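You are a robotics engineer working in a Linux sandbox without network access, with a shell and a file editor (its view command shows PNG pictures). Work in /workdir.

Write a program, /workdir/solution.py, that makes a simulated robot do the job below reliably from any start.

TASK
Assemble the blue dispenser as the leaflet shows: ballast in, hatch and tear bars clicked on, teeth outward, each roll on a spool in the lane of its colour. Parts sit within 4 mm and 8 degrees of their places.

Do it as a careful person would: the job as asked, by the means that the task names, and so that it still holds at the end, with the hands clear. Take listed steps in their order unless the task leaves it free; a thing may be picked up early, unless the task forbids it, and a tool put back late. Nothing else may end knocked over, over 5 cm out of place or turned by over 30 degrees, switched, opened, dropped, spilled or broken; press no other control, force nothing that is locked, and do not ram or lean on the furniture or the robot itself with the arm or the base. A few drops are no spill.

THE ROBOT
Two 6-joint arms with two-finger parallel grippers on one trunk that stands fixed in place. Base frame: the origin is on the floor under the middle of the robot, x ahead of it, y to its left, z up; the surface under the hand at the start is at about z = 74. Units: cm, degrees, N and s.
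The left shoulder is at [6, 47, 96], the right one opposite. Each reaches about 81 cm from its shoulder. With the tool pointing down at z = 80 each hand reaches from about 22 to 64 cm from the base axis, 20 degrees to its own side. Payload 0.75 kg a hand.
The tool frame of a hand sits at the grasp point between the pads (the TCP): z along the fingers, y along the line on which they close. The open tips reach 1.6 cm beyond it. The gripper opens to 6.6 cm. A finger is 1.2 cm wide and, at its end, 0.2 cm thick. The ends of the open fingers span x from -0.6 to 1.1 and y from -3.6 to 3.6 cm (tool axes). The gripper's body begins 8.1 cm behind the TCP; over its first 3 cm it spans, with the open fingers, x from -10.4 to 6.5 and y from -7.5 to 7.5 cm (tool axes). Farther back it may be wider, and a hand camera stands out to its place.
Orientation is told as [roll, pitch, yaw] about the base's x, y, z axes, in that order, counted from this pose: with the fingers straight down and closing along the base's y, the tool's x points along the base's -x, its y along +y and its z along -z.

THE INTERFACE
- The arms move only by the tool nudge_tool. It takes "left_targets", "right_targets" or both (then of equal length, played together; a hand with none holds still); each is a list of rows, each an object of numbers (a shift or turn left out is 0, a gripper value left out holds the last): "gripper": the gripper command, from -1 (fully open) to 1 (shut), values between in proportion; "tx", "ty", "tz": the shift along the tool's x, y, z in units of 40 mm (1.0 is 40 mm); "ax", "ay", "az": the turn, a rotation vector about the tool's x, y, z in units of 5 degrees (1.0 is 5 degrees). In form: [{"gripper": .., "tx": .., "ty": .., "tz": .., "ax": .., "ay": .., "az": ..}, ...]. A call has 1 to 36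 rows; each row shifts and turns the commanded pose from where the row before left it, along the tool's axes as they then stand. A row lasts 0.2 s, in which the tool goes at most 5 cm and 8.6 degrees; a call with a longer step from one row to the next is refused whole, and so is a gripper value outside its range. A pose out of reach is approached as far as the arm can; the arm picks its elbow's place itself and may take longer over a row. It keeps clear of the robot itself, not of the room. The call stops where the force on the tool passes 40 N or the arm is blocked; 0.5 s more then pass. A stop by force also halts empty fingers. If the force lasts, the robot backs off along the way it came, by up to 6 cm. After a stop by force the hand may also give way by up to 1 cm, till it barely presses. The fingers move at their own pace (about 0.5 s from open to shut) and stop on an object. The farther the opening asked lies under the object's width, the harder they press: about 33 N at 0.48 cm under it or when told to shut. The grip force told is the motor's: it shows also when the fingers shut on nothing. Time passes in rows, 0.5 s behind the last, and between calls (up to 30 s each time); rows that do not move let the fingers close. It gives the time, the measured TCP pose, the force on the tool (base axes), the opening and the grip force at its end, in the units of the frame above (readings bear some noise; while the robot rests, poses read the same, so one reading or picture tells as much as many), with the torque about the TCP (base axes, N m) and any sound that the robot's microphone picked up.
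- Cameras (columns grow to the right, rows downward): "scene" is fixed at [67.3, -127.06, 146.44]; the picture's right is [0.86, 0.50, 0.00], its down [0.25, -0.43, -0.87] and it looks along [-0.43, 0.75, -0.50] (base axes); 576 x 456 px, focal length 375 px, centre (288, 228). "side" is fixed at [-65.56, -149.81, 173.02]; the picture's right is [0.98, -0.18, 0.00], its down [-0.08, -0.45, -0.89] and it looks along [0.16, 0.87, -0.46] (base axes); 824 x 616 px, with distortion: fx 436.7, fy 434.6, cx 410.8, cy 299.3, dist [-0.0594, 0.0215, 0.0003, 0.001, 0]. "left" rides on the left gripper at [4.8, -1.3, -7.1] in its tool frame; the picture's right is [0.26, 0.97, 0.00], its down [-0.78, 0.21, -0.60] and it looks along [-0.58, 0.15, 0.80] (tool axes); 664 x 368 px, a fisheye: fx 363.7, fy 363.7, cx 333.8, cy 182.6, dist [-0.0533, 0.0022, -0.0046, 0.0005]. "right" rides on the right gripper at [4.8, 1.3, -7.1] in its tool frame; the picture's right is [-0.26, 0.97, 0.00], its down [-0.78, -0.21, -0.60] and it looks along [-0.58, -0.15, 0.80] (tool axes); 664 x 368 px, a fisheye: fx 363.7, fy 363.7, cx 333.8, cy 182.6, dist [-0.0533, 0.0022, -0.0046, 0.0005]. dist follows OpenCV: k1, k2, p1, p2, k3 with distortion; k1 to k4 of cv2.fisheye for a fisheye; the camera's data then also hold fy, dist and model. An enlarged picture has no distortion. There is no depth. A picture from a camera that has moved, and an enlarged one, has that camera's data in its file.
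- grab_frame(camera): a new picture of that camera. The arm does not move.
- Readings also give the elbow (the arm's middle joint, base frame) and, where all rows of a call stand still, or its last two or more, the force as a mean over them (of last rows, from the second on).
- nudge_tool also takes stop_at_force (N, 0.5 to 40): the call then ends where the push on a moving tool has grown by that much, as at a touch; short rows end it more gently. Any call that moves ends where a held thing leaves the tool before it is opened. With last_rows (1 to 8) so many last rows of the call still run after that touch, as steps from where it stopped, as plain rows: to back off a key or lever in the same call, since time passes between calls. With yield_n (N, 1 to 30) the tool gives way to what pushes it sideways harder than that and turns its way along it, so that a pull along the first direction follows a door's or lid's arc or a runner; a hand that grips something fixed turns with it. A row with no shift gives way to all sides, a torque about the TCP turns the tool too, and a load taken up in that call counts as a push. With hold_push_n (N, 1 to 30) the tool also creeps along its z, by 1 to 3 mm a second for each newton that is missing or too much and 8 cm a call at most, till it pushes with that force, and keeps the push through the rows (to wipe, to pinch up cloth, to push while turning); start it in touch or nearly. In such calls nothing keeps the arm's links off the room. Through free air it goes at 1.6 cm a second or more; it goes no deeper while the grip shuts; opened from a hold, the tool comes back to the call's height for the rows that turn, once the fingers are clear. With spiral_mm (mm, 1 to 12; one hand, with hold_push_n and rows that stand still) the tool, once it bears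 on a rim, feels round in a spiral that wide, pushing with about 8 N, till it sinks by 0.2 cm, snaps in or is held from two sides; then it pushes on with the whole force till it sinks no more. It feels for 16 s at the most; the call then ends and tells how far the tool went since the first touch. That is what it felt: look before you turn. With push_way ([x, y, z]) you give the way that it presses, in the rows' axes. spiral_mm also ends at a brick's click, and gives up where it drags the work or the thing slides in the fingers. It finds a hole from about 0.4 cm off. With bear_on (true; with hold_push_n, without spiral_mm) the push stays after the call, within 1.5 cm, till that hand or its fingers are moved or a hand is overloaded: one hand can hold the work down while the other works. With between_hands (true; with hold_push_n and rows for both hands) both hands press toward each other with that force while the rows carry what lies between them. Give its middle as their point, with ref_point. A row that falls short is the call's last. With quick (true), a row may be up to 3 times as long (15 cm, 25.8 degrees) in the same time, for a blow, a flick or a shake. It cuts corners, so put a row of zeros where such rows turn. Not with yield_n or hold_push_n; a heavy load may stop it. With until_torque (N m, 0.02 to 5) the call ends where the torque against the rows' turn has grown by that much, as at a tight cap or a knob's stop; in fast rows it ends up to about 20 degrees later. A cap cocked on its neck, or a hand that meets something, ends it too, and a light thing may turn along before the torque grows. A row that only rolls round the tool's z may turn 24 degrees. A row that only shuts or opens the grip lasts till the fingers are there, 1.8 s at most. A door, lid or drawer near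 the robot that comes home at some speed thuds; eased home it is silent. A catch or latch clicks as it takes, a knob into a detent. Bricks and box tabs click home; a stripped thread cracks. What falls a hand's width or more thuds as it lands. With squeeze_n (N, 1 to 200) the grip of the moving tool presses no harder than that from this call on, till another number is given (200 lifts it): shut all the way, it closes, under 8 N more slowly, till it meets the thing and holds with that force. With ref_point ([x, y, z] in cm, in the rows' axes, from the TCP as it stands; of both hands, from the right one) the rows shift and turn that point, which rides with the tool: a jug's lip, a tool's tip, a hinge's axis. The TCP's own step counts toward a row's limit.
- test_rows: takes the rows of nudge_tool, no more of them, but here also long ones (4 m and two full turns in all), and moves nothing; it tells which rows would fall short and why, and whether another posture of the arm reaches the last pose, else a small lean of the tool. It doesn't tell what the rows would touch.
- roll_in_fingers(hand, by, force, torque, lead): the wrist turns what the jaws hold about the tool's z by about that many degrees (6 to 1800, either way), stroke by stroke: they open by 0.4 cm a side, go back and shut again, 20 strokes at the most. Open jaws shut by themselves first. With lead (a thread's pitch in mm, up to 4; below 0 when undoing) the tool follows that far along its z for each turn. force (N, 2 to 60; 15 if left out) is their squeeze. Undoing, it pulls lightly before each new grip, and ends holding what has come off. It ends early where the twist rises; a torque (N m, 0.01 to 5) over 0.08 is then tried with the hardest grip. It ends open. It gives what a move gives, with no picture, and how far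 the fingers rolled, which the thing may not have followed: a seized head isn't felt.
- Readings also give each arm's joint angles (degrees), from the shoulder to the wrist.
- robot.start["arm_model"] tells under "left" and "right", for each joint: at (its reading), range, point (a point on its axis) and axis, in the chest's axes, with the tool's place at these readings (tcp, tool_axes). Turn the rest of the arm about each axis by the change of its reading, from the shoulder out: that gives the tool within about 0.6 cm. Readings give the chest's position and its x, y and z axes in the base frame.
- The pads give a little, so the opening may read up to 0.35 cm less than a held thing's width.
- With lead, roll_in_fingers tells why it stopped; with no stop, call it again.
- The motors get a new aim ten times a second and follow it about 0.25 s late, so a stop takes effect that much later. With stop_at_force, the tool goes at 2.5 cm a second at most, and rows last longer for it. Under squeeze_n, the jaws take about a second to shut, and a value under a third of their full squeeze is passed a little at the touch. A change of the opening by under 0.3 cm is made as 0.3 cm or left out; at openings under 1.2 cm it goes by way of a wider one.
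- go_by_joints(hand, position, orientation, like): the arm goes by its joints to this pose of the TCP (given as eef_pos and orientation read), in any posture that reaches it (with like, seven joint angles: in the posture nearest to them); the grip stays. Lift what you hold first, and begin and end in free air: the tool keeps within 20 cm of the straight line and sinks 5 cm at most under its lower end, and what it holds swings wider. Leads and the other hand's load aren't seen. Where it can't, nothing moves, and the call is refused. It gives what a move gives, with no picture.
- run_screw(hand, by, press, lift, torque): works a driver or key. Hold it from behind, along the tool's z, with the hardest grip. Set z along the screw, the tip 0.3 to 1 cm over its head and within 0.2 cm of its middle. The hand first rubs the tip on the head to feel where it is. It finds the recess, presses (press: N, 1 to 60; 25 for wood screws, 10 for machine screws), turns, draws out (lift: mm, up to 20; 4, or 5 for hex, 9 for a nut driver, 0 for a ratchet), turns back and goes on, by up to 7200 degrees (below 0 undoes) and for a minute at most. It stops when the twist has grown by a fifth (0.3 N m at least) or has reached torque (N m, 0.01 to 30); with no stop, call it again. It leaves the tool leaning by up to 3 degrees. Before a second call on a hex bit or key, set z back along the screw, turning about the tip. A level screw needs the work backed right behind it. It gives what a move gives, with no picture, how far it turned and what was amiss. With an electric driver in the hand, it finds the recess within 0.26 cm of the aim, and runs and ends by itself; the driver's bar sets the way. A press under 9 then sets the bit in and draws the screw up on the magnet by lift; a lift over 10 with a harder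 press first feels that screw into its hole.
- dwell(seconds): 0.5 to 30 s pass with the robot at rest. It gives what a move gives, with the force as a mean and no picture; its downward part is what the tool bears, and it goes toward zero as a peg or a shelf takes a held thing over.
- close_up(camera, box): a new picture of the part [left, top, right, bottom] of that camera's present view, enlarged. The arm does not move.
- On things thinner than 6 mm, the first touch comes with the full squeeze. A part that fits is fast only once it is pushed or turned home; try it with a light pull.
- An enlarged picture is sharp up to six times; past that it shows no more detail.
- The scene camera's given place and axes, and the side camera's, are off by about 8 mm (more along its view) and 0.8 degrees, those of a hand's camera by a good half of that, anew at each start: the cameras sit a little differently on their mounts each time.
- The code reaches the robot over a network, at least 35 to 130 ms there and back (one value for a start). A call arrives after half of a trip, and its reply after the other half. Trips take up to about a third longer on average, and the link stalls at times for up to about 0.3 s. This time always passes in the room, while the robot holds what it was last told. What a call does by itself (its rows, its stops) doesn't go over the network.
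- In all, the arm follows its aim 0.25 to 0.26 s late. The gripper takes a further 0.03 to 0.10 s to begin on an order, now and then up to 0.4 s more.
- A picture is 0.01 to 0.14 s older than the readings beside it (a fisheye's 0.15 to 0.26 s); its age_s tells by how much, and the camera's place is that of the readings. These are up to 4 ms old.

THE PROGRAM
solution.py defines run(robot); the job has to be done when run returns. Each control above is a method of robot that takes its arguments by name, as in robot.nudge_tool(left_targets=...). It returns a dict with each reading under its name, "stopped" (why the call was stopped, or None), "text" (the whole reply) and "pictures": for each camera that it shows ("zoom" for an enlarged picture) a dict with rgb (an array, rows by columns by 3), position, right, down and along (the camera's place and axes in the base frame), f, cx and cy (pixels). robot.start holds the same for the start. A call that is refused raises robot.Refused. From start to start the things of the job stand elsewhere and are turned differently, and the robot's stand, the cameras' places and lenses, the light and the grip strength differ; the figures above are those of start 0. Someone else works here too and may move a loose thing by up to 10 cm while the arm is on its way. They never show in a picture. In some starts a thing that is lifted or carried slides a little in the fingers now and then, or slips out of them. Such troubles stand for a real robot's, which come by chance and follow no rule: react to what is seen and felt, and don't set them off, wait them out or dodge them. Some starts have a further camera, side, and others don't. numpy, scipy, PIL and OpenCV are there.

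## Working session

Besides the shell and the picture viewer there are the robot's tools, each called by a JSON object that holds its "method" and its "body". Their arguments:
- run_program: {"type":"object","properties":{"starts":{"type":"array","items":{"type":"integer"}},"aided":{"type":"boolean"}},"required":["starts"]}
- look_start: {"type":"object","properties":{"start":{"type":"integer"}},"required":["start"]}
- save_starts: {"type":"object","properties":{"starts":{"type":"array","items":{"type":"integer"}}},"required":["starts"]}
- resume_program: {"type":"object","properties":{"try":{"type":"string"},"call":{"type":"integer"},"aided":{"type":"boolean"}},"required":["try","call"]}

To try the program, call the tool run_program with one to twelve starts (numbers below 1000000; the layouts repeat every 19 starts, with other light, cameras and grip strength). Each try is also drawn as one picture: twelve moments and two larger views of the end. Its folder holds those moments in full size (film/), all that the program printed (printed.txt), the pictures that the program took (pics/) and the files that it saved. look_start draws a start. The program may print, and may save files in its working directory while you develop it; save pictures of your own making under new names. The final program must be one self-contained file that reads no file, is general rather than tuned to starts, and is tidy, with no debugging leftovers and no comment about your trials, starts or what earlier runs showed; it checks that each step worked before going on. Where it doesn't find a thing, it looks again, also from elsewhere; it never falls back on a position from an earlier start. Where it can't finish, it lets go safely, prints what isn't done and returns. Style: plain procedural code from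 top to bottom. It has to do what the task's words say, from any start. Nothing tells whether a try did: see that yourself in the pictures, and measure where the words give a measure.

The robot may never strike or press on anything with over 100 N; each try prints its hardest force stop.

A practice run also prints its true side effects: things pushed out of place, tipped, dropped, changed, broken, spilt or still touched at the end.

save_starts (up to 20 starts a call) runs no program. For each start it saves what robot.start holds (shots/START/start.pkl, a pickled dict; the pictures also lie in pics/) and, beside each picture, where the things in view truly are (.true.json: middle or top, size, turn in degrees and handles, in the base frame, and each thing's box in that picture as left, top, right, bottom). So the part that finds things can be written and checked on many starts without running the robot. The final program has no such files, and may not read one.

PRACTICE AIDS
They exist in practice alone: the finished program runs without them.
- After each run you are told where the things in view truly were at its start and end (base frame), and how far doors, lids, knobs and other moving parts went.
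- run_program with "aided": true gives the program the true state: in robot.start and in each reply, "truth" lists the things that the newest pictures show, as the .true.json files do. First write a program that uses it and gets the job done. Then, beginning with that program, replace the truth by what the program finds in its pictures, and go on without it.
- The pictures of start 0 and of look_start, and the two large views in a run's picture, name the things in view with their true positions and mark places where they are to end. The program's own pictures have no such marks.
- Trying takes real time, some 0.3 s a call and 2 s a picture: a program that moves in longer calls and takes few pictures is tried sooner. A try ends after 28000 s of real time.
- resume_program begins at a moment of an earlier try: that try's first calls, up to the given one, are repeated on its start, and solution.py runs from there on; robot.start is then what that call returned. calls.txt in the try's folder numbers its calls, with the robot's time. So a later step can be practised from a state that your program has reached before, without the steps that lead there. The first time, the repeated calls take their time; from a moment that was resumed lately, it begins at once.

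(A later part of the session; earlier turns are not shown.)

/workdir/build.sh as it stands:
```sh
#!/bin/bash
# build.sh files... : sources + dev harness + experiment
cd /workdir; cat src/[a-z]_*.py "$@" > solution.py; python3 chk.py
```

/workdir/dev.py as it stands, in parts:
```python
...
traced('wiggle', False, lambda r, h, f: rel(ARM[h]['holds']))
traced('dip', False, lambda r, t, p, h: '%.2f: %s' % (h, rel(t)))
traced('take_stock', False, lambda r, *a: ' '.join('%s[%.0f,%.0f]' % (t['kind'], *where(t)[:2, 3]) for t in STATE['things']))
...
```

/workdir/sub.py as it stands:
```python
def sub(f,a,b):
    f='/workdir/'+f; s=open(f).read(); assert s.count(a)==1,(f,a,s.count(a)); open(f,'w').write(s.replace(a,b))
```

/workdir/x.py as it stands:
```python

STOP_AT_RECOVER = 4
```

```bash
cd /workdir && python3 - <<'E'
from sub import sub
sub('dev.py', "lambda r, t, p, h: '%.2f: %s'", "lambda r, t, p, h, *_: '%.2f: %s'")
E
./build.sh dev.py x.py; cat src/a_core.py
```

```text
unused: ['STOP_AT_RECOVER']
"""Assembles the three-lane tape dispenser with two arms and their hand cameras. Units: cm, degrees, N."""
import itertools

import cv2
import numpy as np
from scipy import ndimage
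from scipy.optimize import least_squares
from scipy.spatial import ConvexHull, cKDTree
from scipy.spatial.transform import Rotation

TABLE = 74.0
HANDS = ("right", "left")
OTHER = {"right": "left", "left": "right"}
DOWN = np.diag([-1.0, 1.0, -1.0])   # tool axes with the fingers straight down
OPEN = 6.6
TIP = np.array([0.33, 0.0, 1.5])    # middle between the fingertips, in the tool frame

STATE = {}                          # the robot, its last reply, the things found
ARM = {}                            # for each hand: calibration, joints, command, load


class Trouble(Exception):
    """A step that did not work."""


# ---------------------------------------------------------------- poses

inv = np.linalg.inv
norm = np.linalg.norm


def pose(place=(0, 0, 0), axes=np.eye(3)):
    T = np.zeros(np.broadcast_shapes(np.shape(place)[:-1], np.shape(axes)[:-2]) + (4, 4))
    T[..., :3, :3], T[..., :3, 3], T[..., 3, 3] = axes, place, 1
    return T


def turn(axis, degrees):
    c, s = np.cos(np.radians(degrees)), np.sin(np.radians(degrees))
    if axis == "x":
        return np.array([[1, 0, 0], [0, c, -s], [0, s, c]])
    if axis == "y":
        return np.array([[c, 0, s], [0, 1, 0], [-s, 0, c]])
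    return np.array([[c, -s, 0], [s, c, 0], [0, 0, 1]])


def apply(T, points):
    """Points, moved by one pose or by each of many."""
    return np.asarray(points, float) @ np.swapaxes(T[..., :3, :3], -1, -2) + (T[:, None, :3, 3] if T.ndim > 2 else T[:3, 3])


def from_six(six):
    return pose(six[..., :3], Rotation.from_rotvec(np.radians(six[..., 3:])).as_matrix())


def to_six(T):
    return np.r_[T[:3, 3], Rotation.from_matrix(T[:3, :3]).as_rotvec(degrees=True)]


def lifted(T, height):
    return pose((0, 0, height)) @ T


def turned(T, degrees):
    """The pose turned about the upright line through its own origin."""
    return pose(T[:3, 3], turn("z", degrees) @ T[:3, :3])


def heading(vector):
    return np.degrees(np.arctan2(vector[1], vector[0]))


def tipped(T):
    """How far a pose is from upright."""
    return np.degrees(np.arccos(np.clip(T[2, 2], -1, 1)))


def flat(x, y, yaw, z=TABLE):
    return pose((x, y, z), turn("z", yaw))


def slid(old, new):
    """The pose old, shifted and turned as far towards new as it can go without rising or tilting."""
    return pose(np.r_[new[:2, 3], old[2, 3]], turn("z", to_six(new @ inv(old))[5]) @ old[:3, :3])


def gap(A, B):
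    """Distance and angle between two poses."""
    six = to_six(inv(A) @ B)
    return norm(six[:3]), norm(six[3:])


def straight(A, B, step=1.0):
    six = to_six(inv(A) @ B)
    count = max(1, int(np.ceil(max(norm(six[:3]) / step, norm(six[3:]) / (2 * step)))))
    return [A @ from_six(six * i / count) for i in range(1, count + 1)]


# ---------------------------------------------------------------- the arms' kinematics

SHOULDER = {"left": np.array([6.0, 47.0, 96.0]), "right": np.array([6.0, -47.0, 96.0])}
AXES = "zyyzyz"
LINKS = np.array([[0, 0, 0], [5.955, 0, 30], [0, 0, 30], [0, 0, 0], [0, 0, 19.97], [0, 0, 0]])
LINK_MASS = np.array([0, 0.79, 0.32, 0.41, 0.115, 0.55])
LINK_MIDDLE = np.array([[0, 0, 0], [2, 0, 20], [0, 0, 10.5], [0, 0, -5], [0, 0, 4.7], [-1, 0, -8]])
JOINT_MIN = np.array([-100, -60, 24, -150, 12, -170])
JOINT_MAX = np.array([100, 70, 165, 150, 121, 170])


def forward(hand, q):
    """Tool pose, the joints' places and axes, and the gravity torque on each joint."""
    R, p = np.eye(3), SHOULDER[hand]
    axes, places, middles = [], [], []
    for axis, angle, link, middle in zip(AXES, q, LINKS, LINK_MIDDLE):
        axes.append(R[:, "xyz".index(axis)])
        places.append(p)
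        R = R @ turn(axis, angle)
        middles.append(p + R @ middle)
        p = p + R @ link
    axes, places = np.array(axes), np.array(places)
    mass = np.cumsum(LINK_MASS[::-1])[::-1, None]
    lever = np.cumsum((np.array(middles) * LINK_MASS[:, None])[::-1], axis=0)[::-1] - places * mass
    return pose(p, R), places, axes, 0.0981 * (axes[:, 1] * lever[:, 0] - axes[:, 0] * lever[:, 1])


def backward(hand, T):
    """Joint angles for one tool pose or many; not numbers beyond the arm's length."""
    x, y, z = np.moveaxis(T[..., :3, 3] - LINKS[4, 2] * T[..., :3, 2] - SHOULDER[hand], -1, 0)
    out, upper, fore = np.hypot(x, y), norm(LINKS[1]), LINKS[2, 2]
    cosine = (out ** 2 + z ** 2 - upper ** 2 - fore ** 2) / (2 * upper * fore)
    bend, crank = np.arccos(np.where(np.abs(cosine) < 1, cosine, np.nan)), np.arctan2(LINKS[1, 0], LINKS[1, 2])
    swing, pitch = np.arctan2(y, x), np.arctan2(out, z) - np.arctan2(fore * np.sin(bend), upper + fore * cosine) + bend
    ahead, left, up = np.moveaxis(T[..., :3, :3], (-2, -1), (0, 1))
    radial, across = np.cos(swing) * ahead + np.sin(swing) * left, np.cos(swing) * left - np.sin(swing) * ahead
    under, along = np.cos(pitch) * radial - np.sin(pitch) * up, np.sin(pitch) * radial + np.cos(pitch) * up
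    wrist = np.arctan2(across[2], under[2]), np.arccos(np.clip(along[2], -1, 1)), np.arctan2(along[1], -along[0])
    return np.degrees(np.stack([swing, pitch - bend - crank, bend + crank, *wrist], axis=-1))


def true_pose(hand, q, calibration=None):
    """Where the fingers are at these joint readings."""
    offset, flex, flange = ARM[hand]["calibration"] if calibration is None else calibration
    return forward(hand, q + offset + flex * forward(hand, q)[3])[0] @ from_six(flange)


def joints_for(hand, T):
    """The joint readings that bring the fingers to T."""
    offset, flex, flange = ARM[hand]["calibration"]
    q = backward(hand, T @ inv(from_six(flange))) - offset
    q = q - flex * forward(hand, q)[3]
    if not np.all((q > JOINT_MIN) & (q < JOINT_MAX)):
        raise Trouble("a pose is out of the %s arm's reach" % hand)
    return q


def strain(hand, T):
    """How awkward each of these tool poses is for the arm; infinite out of reach."""
    q = backward(hand, T) - ARM[hand]["calibration"][0]
    beyond = np.maximum((-80, -40, 55, 0, 36, -110) - q, q - (80, 50, 140, 0, 106, 110)).clip(0)
    cost = np.sum((beyond / (10, 10, 14, 90, 11, 40)) ** 2, axis=-1)
    return np.where(np.all((q > JOINT_MIN + 4) & (q < JOINT_MAX - 4), axis=-1), cost, np.inf)


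def tool(hand):
    return true_pose(hand, ARM[hand]["q"])


def read_pose(reply, hand):
    axes = Rotation.from_euler("xyz", reply[hand + "_orientation"], degrees=True).as_matrix() @ DOWN
    return pose(reply[hand + "_eef_pos"], axes)


def take_readings(reply):
    heard = reply.get("text", "").partition("heard:")[2].partition("\n")[0]
    if "snap" in heard or "pop" in heard:
        STATE["snapped"] = heard.rfind("snap") > heard.rfind("pop")
    for hand in HANDS:
        q = backward(hand, read_pose(reply, hand))
        if not np.isnan(q).any():
            ARM[hand]["q"] = q
        ARM[hand]["opening"] = reply[hand + "_opening"]


def where(thing):
    return tool(thing["hand"]) @ thing["in_hand"] if thing.get("hand") else thing["T"]


def forget(thing):
    STATE["things"] = [other for other in STATE["things"] if other is not thing]
    STATE["lost at"] = where(thing)[:2, 3]


def nudge(hand, rows, **options):
    """One call of nudge_tool, after which the hands must still hold what they held; tells why it stopped."""
    reply = STATE["robot"].nudge_tool(**{hand + "_targets": rows}, **options)
    take_readings(reply)
    if reply["stopped"] or "hold_push_n" in options:
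        ARM[hand]["command"], ARM[hand]["side"] = ARM[hand]["q"] + SAG, np.zeros(6)
    for arm in ARM.values():
        thing = arm["holds"]
        if thing and arm["opening"] < thing["width"] - 0.5:
            arm["holds"] = None
            forget(thing)
            raise Trouble("the %s slipped out of the fingers" % thing["kind"])
    return reply["stopped"]


# ---------------------------------------------------------------- motion against the joints' friction

SLACK = np.array([0.33, 2.4, 0.75, 0.5, 0.8, 0.5])        # dead band of each joint
SAG = np.array([0.0, -0.6, 0.28, 0.0, -0.2, -0.05])       # middle of that band
STICK = np.array([0.06, 0.04, 0.1, 0.2, 0.12, 0.3])       # steps too small to be worth a joint's jump
BACK = np.array([0.8, 3.2, 1.4, 1.2, 1.6, 1.2])           # enough to get each joint moving the other way
STIFFNESS = np.array([34, 94, 280, 18, 14, 10])           # N m per radian


def send(hand, commands, opening=None, **options):
    """Plays commanded joint angles as rows of nudge_tool; returns why it stopped, or None."""
    arm = ARM[hand]
    rows, T = [], forward(hand, arm["command"])[0]
    for command in commands:
        for target in straight(T, forward(hand, command)[0], 4.2):
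            six = to_six(inv(T) @ target) / [4, 4, 4, 5, 5, 5]
            rows.append(dict(zip(("tx", "ty", "tz", "ax", "ay", "az"), six.tolist())))
            T = target
    if opening is not None:
        rows[0]["gripper"] = float(np.clip(1 - opening / 3.3, -1, 1))
    arm["command"] = commands[-1]
    for first in range(0, len(rows), 35):
        stopped = nudge(hand, rows[first:first + 35] + [{}], **options)
        if stopped:
            return stopped
    return None


def follow(hand, path, opening=None, **options):
    """Moves through joint readings, crossing each joint's dead band where it turns back."""
    arm = ARM[hand]
    reached, lag, side = arm["q"].copy(), arm["command"] - arm["q"], arm["side"].copy()
    commands = []
    for q in path:
        moves = np.abs(q - reached) > STICK
        new_side = np.where(moves, np.sign(q - reached), side)
        lag = lag + (new_side - side) * SLACK / 2
        reached, side = np.where(moves, q, reached), new_side
        commands.append(reached + lag)
    arm["side"] = side
    return send(hand, commands, opening, **options)


def settle(hand, T, within=0.06, tries=10, point=TIP, way=(0, 0, -1)):
    """Backs off and comes in again along way until a point of the tool is that near; returns its miss."""
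    arm = ARM[hand]
    goal, behind = joints_for(hand, T), joints_for(hand, pose(-0.5 * np.array(way)) @ T)
    side = np.where((np.abs(goal - behind) > 0.05) | (arm["side"] == 0), np.copysign(1, goal - behind), arm["side"])
    for attempt in range(tries + 1):
        miss = apply(T, point) - apply(tool(hand), point)
        across = norm(miss - way * np.array(miss @ way))
        left = max(across, abs(miss @ way) / 2.5, gap(tool(hand), T)[1] / 12)
        if left < within * (1 + attempt / tries) or attempt == tries:
            return left
        aim = arm["command"] + (side - arm["side"]) * SLACK / 2 + (goal - arm["q"]) * (1 if attempt < 2 else 0.55)
        arm["side"] = side
        if send(hand, [aim - side * BACK * share for share in (1, 1, 0.5, 0.25, 0)]):
            return left


def slide(hand, T, opening=None, step=1.0, **options):
    """Moves the fingers along a straight line."""
    return follow(hand, [joints_for(hand, P) for P in straight(tool(hand), T, step)], opening, **options)


def joint_line(hand, a, b, step=3.0):
    distance, angle = gap(forward(hand, a)[0], forward(hand, b)[0])
    count = 1 + int(max(distance / step, angle / (2 * step), np.abs(b - a).max() / (2 * step)))
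    return [a + (b - a) * i / count for i in range(1, count + 1)]


def grip(hand, opening, **options):
    send(hand, [ARM[hand]["command"]] * 4, opening, **options)
    return ARM[hand]["opening"]


def wiggle(hand, radius):
    """Circles the hand's aim twice on the level, as far out as radius, and back to the middle."""
    T = forward(hand, ARM[hand]["command"])[0]
    shifts = [turn("z", 45 * i) @ (radius * min(1, i / 5, (18 - i) / 3), 0, 0) for i in range(1, 19)]
    send(hand, backward(hand, pose(shifts) @ T))


def press(hand, force, rows):
    """Lets the hand sink straight down until it bears with that force."""
    here, below = (forward(hand, joints_for(hand, lifted(tool(hand), height)))[0] for height in (0, -0.3))
    way = (inv(here) @ below)[:3, 3]
    nudge(hand, [{}] * rows, hold_push_n=force, push_way=(way / norm(way)).tolist())


def bear_down(hand, force):
    """Presses on what the fingers already touch, aiming aside so that the soft joints push straight down."""
    T, places, axes, _ = forward(hand, ARM[hand]["q"] + ARM[hand]["calibration"][0])
    levers = np.cross(axes, apply(T, TIP) - places)
    way = -levers.T @ (levers[:, 2] / STIFFNESS)
    way /= norm(way)
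    nudge(hand, [{}] * 12, hold_push_n=float(np.clip(-force * way[2], 1, 30)), push_way=(way @ T[:3, :3]).tolist())
```

```bash
cd /workdir && cat src/h_handle.py
```

```text
# ---------------------------------------------------------------- taking, passing and putting down

def seize(thing, hand, hold, T, distance):
    """Comes in from that distance and shuts the fingers on a thing seen at T."""
    way = -T[:3, :3] @ hold["out"]
    slide(hand, T @ backed(hold, distance))
    settle(hand, T @ backed(hold, distance), 0.11, way=way)
    slide(hand, T @ backed(hold, 0.6))
    for _ in range(2):
        if (apply(T @ hold["G"], TIP) - apply(tool(hand), TIP)) @ way > 0.15:
            slide(hand, T @ hold["G"])
    width = grip(hand, 0, squeeze_n=200)
    if abs(width - hold["width"]) > 0.5:
        grip(hand, hold["opening"])
        slide(hand, T @ backed(hold, distance + 2))
        raise Trouble("the fingers missed the %s" % thing["kind"])
    thing.update(hand=hand, hold=hold, in_hand=inv(tool(hand)) @ T, width=min(width, hold["width"]), fallen=False)
    ARM[hand]["holds"], ARM[OTHER[hand]]["holds"] = thing, None


def take(thing, pick):
    """Picks a thing up, unless a last look shows it to lie otherwise than the pick assumed."""
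    _, hand, hold, index = pick
    thing["T"] = expected = alike(thing["kind"], thing["T"])[index]
    park(OTHER[hand])
    travel(hand, expected @ backed(hold, 3.2), hold["opening"])
    T = see_standing(thing, close_view(hand, outline(thing)))
    if np.all(np.array(gap(expected, T)) < (0.8, 8)):
        seize(thing, hand, hold, T, 2)
        slide(hand, lifted(T @ hold["G"], 4))
        see_held(thing)


def let_go(thing, extra):
    """Opens the fingers by so much and lifts them clear; returns the hand."""
    hand = thing["hand"]
    thing["T"], thing["hand"], ARM[hand]["holds"] = where(thing), None, None
    for _ in range(3):
        if grip(hand, min(OPEN, thing["hold"]["width"] + extra)) > thing["width"] + extra / 2:
            break
    slide(hand, lifted(tool(hand), 4))
    return hand


def put_down(thing, spot):
    hand = thing["hand"]
    park(OTHER[hand])
    travel(hand, lifted(spot @ inv(thing["in_hand"]), 3))
    see_held(thing)
    slide(hand, lifted(spot @ inv(thing["in_hand"]), 0.8))
    press(hand, 3, 10)
    if where(thing)[2, 3] > spot[2, 3] + 1.0:
        raise Trouble("something is in the way of the %s" % thing["kind"])
    press(hand, 1, 6)
    let_go(thing, 1.6)
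    thing["T"] = slid(spot, thing["T"])


def pass_over(thing, T, spin, hold):
    """The other hand takes the thing over in the air, at T."""
    giver, taker, given = thing["hand"], OTHER[thing["hand"]], thing["hold"]
    park(taker)
    travel(giver, T @ inv(thing["in_hand"]))
    see_held(thing)
    travel(taker, where(thing) @ spin @ backed(hold, 5), hold["opening"])
    picture = close_view(taker, outline(thing))
    picture["screens"].append((inv(tool(giver)) @ picture["camera"], finger_planes(ARM[giver]["opening"])))
    quality, T = best_fit(refine(held_shape(thing), where(thing), picture, np.repeat((size, 4 * size), 3)) for size in (0.4, 0.7))
    if quality < SURE - 0.1:
        raise Trouble("the %s hand cannot make out the %s" % (taker, thing["kind"]))
    away = pose(6 * where(thing)[:3, :3] @ given["out"])
    seize(thing, taker, hold, T @ spin, 3)
    grip(giver, given["opening"])
    slide(giver, away @ tool(giver))
    see_held(thing)
    park(giver)


def bring(thing, goals, extra):
    """Gets a thing into a grasp that can set it in one of the goals; returns the index of that goal."""
    for other in held():
        if other is not thing:
            set_aside(other)
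    for _ in range(12):
        cost, pick, action, detail = plan(thing, goals, extra, standing(thing))
        if cost == np.inf and thing.get("hand"):
            set_aside(thing)
            break
        elif cost == np.inf:
            make_room(thing, goals, extra)
        elif not thing.get("hand"):
            take(thing, pick)
        elif action == "put down":
            put_down(thing, detail)
        elif action == "pass":
            pass_over(thing, *detail)
        else:
            return detail
    raise Trouble("the %s could not be brought to its place" % thing["kind"])


def move_away(thing, other):
    """Puts a thing down on a free part of the table, well away from another."""
    spots, tight = free_spots(thing)
    usable = (tight < np.inf) & (norm((spots - other["T"])[..., :2, 3], axis=-1) > 20)
    costs = 5 * tight + norm(spots[..., :2, 3] - (42, where(thing)[1, 3]), axis=-1)
    spots = spots[usable][np.argsort(costs[usable])[:200]]
    put_down(thing, spots[bring(thing, spots, 1.6)])


def make_room(thing, goals, extra):
    """Moves away the loose part that keeps the hands from a thing."""
    for other in sorted(standing(thing), key=lambda other: gap(other["T"], thing["T"])[0])[:6]:
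        if other["kind"] in PINCHES and "seat" not in other and plan(thing, goals, extra, standing(thing, other))[0] < np.inf:
            return move_away(other, thing)
    raise Trouble("no grasp brings the %s to its place" % thing["kind"])


def set_aside(thing):
    """Lowers a held thing on to a free part of the table, however it lies in the fingers, and lets go."""
    hand, lean = thing["hand"], thing["in_hand"][:3, :3].T if thing["in_hand"][2, 2] < -0.6 else DOWN
    room = ndimage.distance_transform_edt(STATE["tabletop"] & (heights(0) <= TABLE))[::2, ::2] * CELL
    places = np.c_[PLAN[::2, ::2][room > 2], np.full(np.sum(room > 2), TABLE + 2)]
    turns = np.array([pose(axes=turn("z", yaw) @ lean) for yaw in range(0, 360, 30)])
    poses = pose(places)[:, None] @ turns @ pose(-thing["in_hand"][:3, 3])
    costs = effort(hand, poses, 12) - 3 * room[room > 2].clip(0, 10)[:, None]
    park(OTHER[hand])
    travel(hand, lifted(poses[np.unravel_index(costs.argmin(), costs.shape)], 12))
    for force, rows in ((3, 30), (3, 20), (1, 6)):
        press(hand, force, rows)
    let_go(thing, 2.0)
    forget(thing)


# ---------------------------------------------------------------- setting a held thing into its seat

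WIGGLES = (0.35, 0.55)


def miss(thing, seat):
    """How far a thing is beside and above a seat, and how far it is turned from it."""
    T = where(thing)
    angle = np.degrees(np.arccos(min(1, abs(T[:3, 2] @ seat[:3, 2])))) if thing["kind"] in ROUND else gap(T, seat)[1]
    return norm((T - seat)[:2, 3]), (T - seat)[2, 3], angle


def see_seat(hand, thing, base, seat):
    """One picture of a thing and the base that it goes on; returns it and the seat's pose in the room."""
    picture = close_view(hand, np.vstack([outline(thing), (base["T"] @ seat)[:3, 3] + box(-4, 4, -4, 4, -1, 1)]))
    if thing.get("hand"):
        see_held(thing, picture)
    return picture, see_standing(base, picture) @ seat


def hover(thing, place, height):
    hand, P = thing["hand"], place @ inv(thing["in_hand"])
    slide(hand, lifted(P, height + 0.5))
    slide(hand, lifted(P, height))
    settle(hand, lifted(P, height), point=thing["in_hand"][:3, 3])


def surround(base, seat):
    """Points along the edges of a base round a seat, in the room."""
    edges = MODELS[base["kind"]]["points"]
    edges = edges[(norm(edges[:, :2] - seat[:2, 3], axis=1) < (6 if base["kind"] == "body" else 3.55)) & (edges[:, 2] > 1)]
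    return np.vstack([apply(base["T"], edges[::1 + len(edges) // 50]) + shift for shift in circle(0.8, 0, 4)])


def shares_in_view(thing, poses, points):
    """For each pose of the tool, the share of these points that its camera would see past the held thing."""
    arm = ARM[thing["hand"]]
    lens = dict(arm["lens"], screens=[(arm["mount"], finger_planes(thing["width"])),
                                      (inv(thing["in_hand"]) @ arm["mount"], MODELS[thing["kind"]]["planes"])])
    return in_sight(lens, apply(inv(poses @ arm["mount"]), points).reshape(-1, 3)).reshape(len(poses), -1).mean(1)


def peek(thing, base, seat, height):
    """Looks past a held thing at a seat that it is going to hide, and comes over it; returns its pose in the room."""
    hand, points = thing["hand"], surround(base, seat)
    offers = np.array([(*shift, lean) for radius in range(0, 13, 2) for up in (0, 2, 5) for lean in (0, 20, -20, 40, -40)
                       for shift in circle(radius, up, min(12, 1 + 3 * radius))])
    over = lifted(base["T"] @ seat @ inv(thing["in_hand"]), height + 2)
    poses = np.array([pose(offer[:3]) @ over @ pose(axes=turn("y", offer[3])) for offer in offers])
    own, ground = hand_points(thing["width"], thing), heights(1.5)
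    costs = norm(offers / (50, 50, 50, 120), axis=1) + strain(hand, poses) / 200 + [headroom(apply(T, own), ground) < 1 for T in poses]
    park(OTHER[hand])
    travel(hand, poses[np.argmax(shares_in_view(thing, poses, points).clip(0, 0.85) - costs)])
    place = see_standing(base, close_view(hand, np.vstack([points, (base["T"] @ seat)[:3, 3] + box(-5, 5, -5, 5, -2, 1)]))) @ seat
    travel(hand, lifted(place @ inv(thing["in_hand"]), height + 2))
    see_held(thing)
    return place


def line_up(thing, base, seat, height):
    """Holds a thing that high over its seat on a base, as seen from the hand; returns the seat's pose in the room."""
    hand, over = thing["hand"], lifted(base["T"] @ seat @ inv(thing["in_hand"]), height)
    if shares_in_view(thing, np.array([over, lifted(over, 2)]), surround(base, seat)).min() < 0.06:
        place = peek(thing, base, seat, height)
        hover(thing, place, height)
        return place
    park(OTHER[hand])
    travel(hand, lifted(over, 2))
    place = see_seat(hand, thing, base, seat)[1]
    for attempt in range(4):
        hover(thing, place, height)
        place = see_seat(hand, thing, base, seat)[1]
        beside, above, angle = miss(thing, place)
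        if abs(above - height) < 0.4 and max(beside / 0.05, angle / 0.8) < 1.5 + attempt / 2:
            break
    return place


def dip(thing, place, height, wiggles=WIGGLES):
    """Goes on straight down until a thing is that high over its place, wiggling it where it is caught on a rim."""
    slide(thing["hand"], lifted(tool(thing["hand"]), height - miss(thing, place)[1]), step=0.25)
    for radius in wiggles:
        if miss(thing, place)[1] > height + 0.35:
            wiggle(thing["hand"], radius)
    return miss(thing, place)[1]


def sink(thing, place, mouth, depth, forces, wiggles=WIGGLES):
    """Lowers a thing into a mouth that high over its place, then with growing force until it is no more than
    depth above the place; tells whether it is."""
    for force in forces:
        dip(thing, place, min(mouth, miss(thing, place)[1] - 0.6), wiggles)
        press(thing["hand"], force, 8 + int(3 * max(0, miss(thing, place)[1])))
        if miss(thing, place)[1] < depth:
            press(thing["hand"], 1, 8)
            return True
    return False


def snap_in(hand):
    """Presses harder and harder on what is under the fingers until it is heard to snap in."""
    press(hand, 4, 6)
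    for force in (20, 27, 32):
        if not STATE["snapped"]:
            bear_down(hand, force)
    bear_down(hand, 6)


def click(thing, place):
    """Presses a held thing on to its place; tells whether it got there."""
    STATE["snapped"] = False
    dip(thing, place, -0.05)
    snap_in(thing["hand"])
    return STATE["snapped"] or max(miss(thing, place)[:2]) < 0.3


def poke(point):
    """Brings the shut fingertips of one hand down on a point; returns the hand."""
    options = options_for(pokes(), pose([point + (0, 0, 0.3)]), standing())
    if not options:
        raise Trouble("no finger reaches a thing that has to be pushed")
    _, hand, hold, _ = options[0]
    park(OTHER[hand])
    travel(hand, pose(point) @ backed(hold, 2.5), 0)
    slide(hand, pose(point) @ backed(hold, 1))
    settle(hand, pose(point) @ backed(hold, 1), 0.15)
    slide(hand, pose(point) @ hold["G"], step=0.25)
    return hand


def confirm(hand, thing, base, seat, within):
    """Looks whether a thing that was let go sits in its seat."""
    picture, place = see_seat(hand, thing, base, seat)
    picture = among_others(picture, thing)
    quality, thing["T"] = best_fit(refine(thing["kind"], T, picture, UNSETTLED) for T in (place, thing["T"]))
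    beside, above, angle = miss(thing, place)
    if quality < SURE - 0.1:
        forget(thing)
    if quality < SURE - 0.1 or np.hypot(beside, above) > within or angle > 5:
        thing["fallen"] = True
        raise Trouble("the %s does not sit right" % thing["kind"])
```

```bash
cd /workdir && cat src/i_job.py
```

```text
# ---------------------------------------------------------------- the job

WELL, LID = pose((0, -5.36, 1.05)), pose((0, -5.36, 3.34))
POSTS = [pose((x, -9.525, 6.99)) for x in LANES]
AXLES = [pose((x, 3.77, 6.92), turn("y", 90)) for x in LANES]


def loose(*kinds):
    things = [thing for thing in known(*kinds) if "seat" not in thing]
    if not things:
        raise Trouble("no %s is in sight" % kinds[0])
    return sorted(things, key=lambda thing: -1 if thing.get("hand") else thing["T"][0, 3])


def empty(seat):
    return all(gap(seat, thing["seat"])[0] > 0.1 for thing in STATE["things"] if "seat" in thing)


def press_home(thing):
    """Presses with the fingertips on a part that lies on its seat but has not snapped in; returns the hand."""
    hand = poke(apply(thing["T"], (0, 0, BULK[thing["kind"]][0][3])))
    snap_in(hand)
    slide(hand, lifted(tool(hand), 4))
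    grip(hand, OPEN)
    if not STATE["snapped"]:
        thing["fallen"] = True
        raise Trouble("the %s does not snap in" % thing["kind"])
    return hand


def install(thing, seats, height, extra, go_in, lift=0.0):
    """Brings a part over one of its seats in the body, sets it in by go_in, lets go and checks it."""
    body = known("body")[0]
    for _ in range(3):
        seat = seats[bring(thing, lifted(body["T"] @ seats, lift), extra)]
        if go_in(thing, line_up(thing, body, seat, height)):
            confirm(let_go(thing, extra), thing, body, seat, 0.4)
            if go_in is click and not STATE["snapped"]:
                confirm(press_home(thing), thing, body, seat, 0.4)
            thing.update(seat=seat, T=body["T"] @ seat)
            return
        slide(thing["hand"], lifted(tool(thing["hand"]), height + 2 - miss(thing, body["T"] @ seat)[1]))
        see_held(thing)
    raise Trouble("the %s does not go in" % thing["kind"])


def enter_well(ballast, place):
    return sink(ballast, place, 2.0, 0.35, (4, 6, 9))


def fit_ballast(seat):
    install(loose("ballast")[0], alike("ballast", seat), 3.4, 0.38, enter_well, 1.25)


def fit_hatch(seat):
    install(loose("hatch")[0], alike("hatch", seat), 0.9, 1.0, click)


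def fit_bar(_):
    install(loose("bar")[0], np.array([post for post in POSTS if empty(post)]), 1.0, 1.0, click)


def stand_spool(spool):
    """Moves a spool into a hole of the board, where a roll can be slipped over it, or aside if none is free."""
    board = loose("board")[0]
    free = [hole for hole in holes() if all(norm(outline(other)[:, :2] - hole[:2, 3], axis=1).min() > 4.2
                                            and norm((other["T"] - hole)[:2, 3]) > 5 for other in standing(spool, board))]
    if not free:
        return move_away(spool, board)
    seats = inv(board["T"]) @ np.vstack([alike("spool", hole) for hole in free])
    for radius in (0.2, 0.35):
        seat = seats[bring(spool, board["T"] @ seats, 1.4)]
        place = peek(spool, board, seat, 1.3)
        for spot in pose([(0, 0, 0)] + circle(radius, 0, 6)) @ place:
            hover(spool, spot, 1.2)
            if sink(spool, spot, 0.7, 0.35, (3,)):
                hand = let_go(spool, 1.4)
                spool["T"] = board["T"] @ seat
                see_standing(spool, close_view(hand, outline(spool)))
                return
    raise Trouble("the spool does not go into the board")


def push_home(roll, spool, picture):
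    """Looks whether a roll has slid all the way down its spool, and pushes on its high side until it has;
    the two then count as one reel."""
    for _ in range(4):
        fits = [refine("roll", lifted(spool["T"], height), picture, UNSETTLED) for height in (0, 0.7, 1.4, 2.1, 2.8)]
        quality, T = best_fit(fits + [refine("roll", lifted(spool["T"], 1.8), picture, TUMBLED)])
        if quality < SURE:
            break
        roll.update(T=T, fallen=True)
        rim, flush = apply(T, circle(4.25, 1.5)), see_standing(spool, picture)[2, 3] + 1.5
        if rim[:, 2].max() < flush + 0.35:
            forget(spool)
            roll.update(kind="reel", T=spool["T"], fallen=False)
            return
        if tipped(T) > 7:
            break
        hand = poke(rim[rim[:, 2].argmax()])
        for height in (0.3, 4.5):
            slide(hand, lifted(tool(hand), flush + height - apply(tool(hand), hand_points(0))[:, 2].min()), step=0.3)
        grip(hand, OPEN)
        picture = look_at(roll["T"][:3, 3])
    raise Trouble("the roll does not slide down its spool")


def over_spool(roll, place):
    """Lowers a roll, held gently so that it is round, until the inner finger nears the spool; tells whether it went on straight."""
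    hand, pinch = roll["hand"], pose(roll["hold"]["point"])
    grip(hand, 0, squeeze_n=10)
    hover(roll, place, 3.6)
    depth = 2.0 - apply(inv(roll["in_hand"]), hand_points(roll["width"]))[:, 2].min()
    if dip(roll, place, 2.35) > 3.3 or dip(roll, place, depth) > 2.4:
        return False
    picture = among_others(close_view(hand, outline(roll)), roll)
    guesses = [where(roll) @ pinch @ pose(axes=turn("x", angle)) @ inv(pinch) for angle in (0, -6, -12)]
    return tipped(best_fit(refine("roll", T, picture, UNSETTLED, T @ pinch) for T in guesses)[1]) < 6


def slip_on(roll):
    """Puts a roll on a spool that stands in the board."""
    spools, seats = [spool for spool in loose("spool") if in_hole(spool)], alike("roll", np.eye(4))
    if not spools:
        move_away(roll, loose("board")[0])
        raise Trouble("no spool stands in the board")
    for _ in range(3):
        index = bring(roll, np.vstack([lifted(spool["T"] @ seats, 2.2) for spool in spools]), 1.6)
        spool = spools[index // len(seats)]
        place = peek(roll, spool, seats[index % len(seats)], 3.5)
        if over_spool(roll, place):
            return push_home(roll, spool, close_view(let_go(roll, 1.2), outline(roll)))
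        grip(roll["hand"], 0, squeeze_n=200)
        slide(roll["hand"], lifted(tool(roll["hand"]), 5.5 - miss(roll, place)[1]))
        see_held(roll)
    raise Trouble("the roll does not go over the spool")


def enter_lane(reel, place):
    """The roll goes between the walls first, trying to either side if it lands on one;
    then the spool, which is square in the fingers, finds its notches."""
    for aside in (0, 0.25, -0.25, 0.5, -0.5):
        spot = place @ pose((0, 0, aside))
        if aside:
            hover(reel, spot, 8.0)
        if sink(reel, spot, 6.8, 4.6, (2,), ()):
            if miss(reel, spot)[1] > 2.2:
                reel["in_hand"] = squared(reel)
                hover(reel, spot, 3.0)
            return miss(reel, spot)[1] < 0.4 or sink(reel, spot, 2.2, 0.7, (4, 4, 5, 6))
    return False


def fit_roll(seat):
    lane = LANES.index(seat[0, 3])
    roll = min(loose("roll", "reel"), key=lambda thing: norm(thing["colour"] - STATE["lane colours"][lane]))
    if norm(roll["colour"] - STATE["lane colours"], axis=1).argmin() != lane:
        raise Trouble("no roll of this lane's colour is in sight")
    for spool in sorted(known("spool"), key=lambda spool: (not spool.get("hand"), gap(where(spool), where(roll))[0])):
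        apart = np.inf if roll.get("hand") else norm((where(spool) - roll["T"])[:2, 3])
        if roll["kind"] == "reel":
            break
        if in_hole(spool) and apart < 0.6 and tipped(roll["T"]) < 7:
            push_home(roll, spool, look_at(roll["T"][:3, 3]))
        elif not in_hole(spool) and (apart < 8 or not any(map(in_hole, known("spool")))):
            stand_spool(spool)
    if roll["kind"] == "roll":
        slip_on(roll)
    install(roll, either_way_up(seat), 8.2, 1.0, enter_lane)


STEPS = [("the ballast", fit_ballast, WELL), ("the hatch", fit_hatch, LID)] + [("a tear bar", fit_bar, post) for post in POSTS] \
    + [("the roll of lane %d" % (lane + 1), fit_roll, axle) for lane, axle in enumerate(AXLES)]


def steps_left():
    return [step for step in STEPS if empty(step[2])]


def recover():
    """Puts down what is held, but for a reel that would come apart, and looks at the whole table again."""
    for thing in held():
        if thing["kind"] != "reel":
            set_aside(thing)
    take_stock(take_survey(whole_table()))


def attempt(step, seat):
    """Does a step, looking at everything again after each mishap."""
    for tries in range(6):
        try:
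            if tries:
                recover()
            return step(seat)
        except Trouble as trouble:
            print("Looking again, as %s." % trouble)
    raise Trouble("a step failed again and again")


def run(robot):
    wake_up(robot)
    try:
        STATE["things"].append(find_body())
        learn_arms(known("body")[0])
        take_stock(take_survey(whole_table()))
        while steps_left():
            attempt(*steps_left()[0][1:])
    except (Trouble, robot.Refused) as trouble:
        print("Stopped, as %s. Not done: %s." % (trouble, ", ".join(step[0] for step in steps_left())))
    for hand in HANDS:
        try:
            if ARM[hand]["holds"]:
                set_aside(ARM[hand]["holds"])
            park(hand)
        except (Trouble, robot.Refused) as trouble:
            print("The %s hand could not be taken away, as %s." % (hand, trouble))
```

{"method": "run_program", "body": {"starts": [42,55], "aided": true}}

```text
start 42: the program ran to its end; ended at 1306 s after 555 calls; force stops 0; side effects: none; picture: runs/031_start42/film.png
truly, at the start (base frame, cm): blue dispenser body middle [50.7, -0.3, 78.6], turned -99.0 degrees; axle spool middle [43.5, 17.7, 76.7], turned 80.0 degrees; cream stay tape roll middle [52.8, -31.3, 75.5], turned -24.0 degrees; axle spool middle [34.3, 9.2, 76.2], turned -98.0 degrees; purple stay tape roll middle [62.9, 26.4, 75.5], turned 176.0 degrees; axle spool middle [63.3, 14.4, 76.7], turned 80.0 degrees; red stay tape roll middle [40.7, 31.1, 75.5], turned -6.0 degrees; iron ballast weight middle [37.2, -29.5, 75.0], turned 133.0 degrees; steel tear bar middle [37.3, -18.9, 74.5], turned 110.0 degrees; steel tear bar middle [30.6, -17.7, 74.5], turned 82.0 degrees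; steel tear bar middle [38.1, -12.2, 74.5], turned -110.0 degrees; black ballast hatch middle [65.5, -9.6, 74.9], turned 79.0 degrees; spool board middle [53.4, 16.1, 74.6], turned -100.0 degrees
truly, at the end (base frame, cm): blue dispenser body middle [50.3, -0.4, 78.6], turned -99.0 degrees; axle spool middle [54.0, -0.8, 81.2], turned 171.0 degrees; cream stay tape roll middle [54.9, 4.8, 81.0], turned 171.0 degrees; axle spool middle [53.1, -6.6, 81.2], turned -9.0 degrees; purple stay tape roll middle [54.1, -0.7, 81.0], turned -8.0 degrees; axle spool middle [54.9, 4.8, 81.2], turned 171.0 degrees; red stay tape roll middle [53.1, -6.7, 81.1], turned -8.0 degrees; iron ballast weight middle [45.1, 0.5, 76.4], turned -99.0 degrees; steel tear bar middle [40.7, 1.1, 81.8], turned -99.0 degrees; steel tear bar middle [39.9, -4.5, 81.8], turned -99.0 degrees; steel tear bar middle [41.5, 6.6, 81.8], turned -98.0 degrees; black ballast hatch middle [45.0, 0.4, 78.5], turned 82.0 degrees; long partition middle [30.0, -60.0, 76.8], turned -101.0 degrees; long partition middle [34.5, -60.9, 76.8], turned -101.0 degrees; short partition middle [38.9, -61.7, 76.8], turned -101.0 degrees; slotted partition stand middle [38.9, -61.7, 75.0], turned -101.0 degrees
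Looking again, as the ballast is not where it was.
seated 8 calls 555 real 2375

start 55: the program ran to its end; ended at 1602 s after 694 calls; force stops 0; side effects: none; picture: runs/031_start55/film.png
truly, at the start (base frame, cm): blue dispenser body middle [44.4, -8.2, 78.6], turned 67.0 degrees; axle spool middle [34.3, 14.1, 76.7], turned 90.0 degrees; cream stay tape roll middle [34.6, -39.5, 75.5], turned 87.0 degrees; axle spool middle [44.3, 14.2, 76.7], turned 90.0 degrees; purple stay tape roll middle [60.9, 27.6, 75.5], turned 112.0 degrees; axle spool middle [54.3, 14.2, 76.7], turned 90.0 degrees; red stay tape roll middle [42.3, 29.8, 75.5], turned -128.0 degrees; iron ballast weight middle [69.4, -28.8, 75.0], turned -36.0 degrees; steel tear bar middle [39.1, -25.7, 74.5], turned 39.0 degrees; steel tear bar middle [52.3, -33.3, 74.5], turned 162.0 degrees; steel tear bar middle [44.2, -39.8, 74.5], turned -169.0 degrees; black ballast hatch middle [63.8, 7.0, 74.9], turned -115.0 degrees; spool board middle [44.3, 14.2, 74.6], turned -90.0 degrees
truly, at the end (base frame, cm): blue dispenser body middle [44.4, -8.2, 78.6], turned 66.0 degrees; axle spool middle [38.6, -12.0, 81.2], turned -24.0 degrees; cream stay tape roll middle [38.6, -12.0, 81.0], turned 156.0 degrees; axle spool middle [41.0, -6.7, 81.2], turned -23.0 degrees; purple stay tape roll middle [41.0, -6.7, 81.1], turned 157.0 degrees; axle spool middle [43.1, -1.7, 81.2], turned 156.0 degrees; red stay tape roll middle [43.1, -1.7, 81.0], turned 157.0 degrees; iron ballast weight middle [49.4, -10.3, 76.4], turned -114.0 degrees; steel tear bar middle [51.1, -17.2, 81.8], turned 66.0 degrees; steel tear bar middle [55.5, -6.9, 81.8], turned 67.0 degrees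; steel tear bar middle [53.3, -12.1, 81.8], turned 67.0 degrees; black ballast hatch middle [49.3, -10.3, 78.5], turned -114.0 degrees; long partition middle [38.1, -63.9, 76.8], turned -92.0 degrees; long partition middle [42.5, -64.1, 76.8], turned -92.0 degrees; short partition middle [47.0, -64.2, 76.8], turned -92.0 degrees; slotted partition stand middle [47.0, -64.2, 75.0], turned -92.0 degrees
Looking again, as the hatch could not be brought to its place.
seated 8 calls 694 real 2874
```

```bash
cd /workdir && cat tr.sh; grep -n "=====\|!!" runs/031_start55/trace.txt runs/031_start42/trace.txt 2>/dev/null || find runs/031_start55 | head -20
```

```text
#!/bin/bash
# tr.sh RUN START FROM TO
f=$(ls -d runs/$(printf %03d $1)_start$2)/trace.txt
grep -v ">>  stops so far" $f | sed 's/ | stops so far.*//; s/ (1 calls)//; s/ (0 calls)//; s/  */ /g' | awk -v a=${3:-0} -v b=${4:-99999} '$1>=a && $1<=b' | cut -c1-170
runs/031_start55/trace.txt:6:  65 ===== fit_ballast real 230 clock 138.0
runs/031_start55/trace.txt:48: 110 ===== fit_hatch real 397 clock 252.5
runs/031_start55/trace.txt:176: 296 ===== fit_bar real 1165 clock 749.0
runs/031_start55/trace.txt:214: 335 ===== fit_bar real 1282 clock 820.6
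runs/031_start55/trace.txt:244: 363 ===== fit_bar real 1366 clock 875.9
runs/031_start55/trace.txt:278: 401 ===== fit_roll real 1496 clock 955.8
runs/031_start55/trace.txt:349: 487 ===== fit_roll real 1933 clock 1154.2
runs/031_start55/trace.txt:416: 570 ===== fit_roll real 2339 clock 1340.4
runs/031_start42/trace.txt:6:  67 ===== fit_ballast real 249 clock 158.5
runs/031_start42/trace.txt:17:  69   !! take the ballast is not where it was
runs/031_start42/trace.txt:54: 138 ===== fit_hatch real 540 clock 359.8
runs/031_start42/trace.txt:98: 182 ===== fit_bar real 698 clock 456.2
runs/031_start42/trace.txt:128: 205 ===== fit_bar real 789 clock 501.5
runs/031_start42/trace.txt:166: 242 ===== fit_bar real 919 clock 570.2
runs/031_start42/trace.txt:213: 285 ===== fit_roll real 1129 clock 699.0
runs/031_start42/trace.txt:297: 383 ===== fit_roll real 1619 clock 938.4
runs/031_start42/trace.txt:371: 462 ===== fit_roll real 1952 clock 1112.0
```

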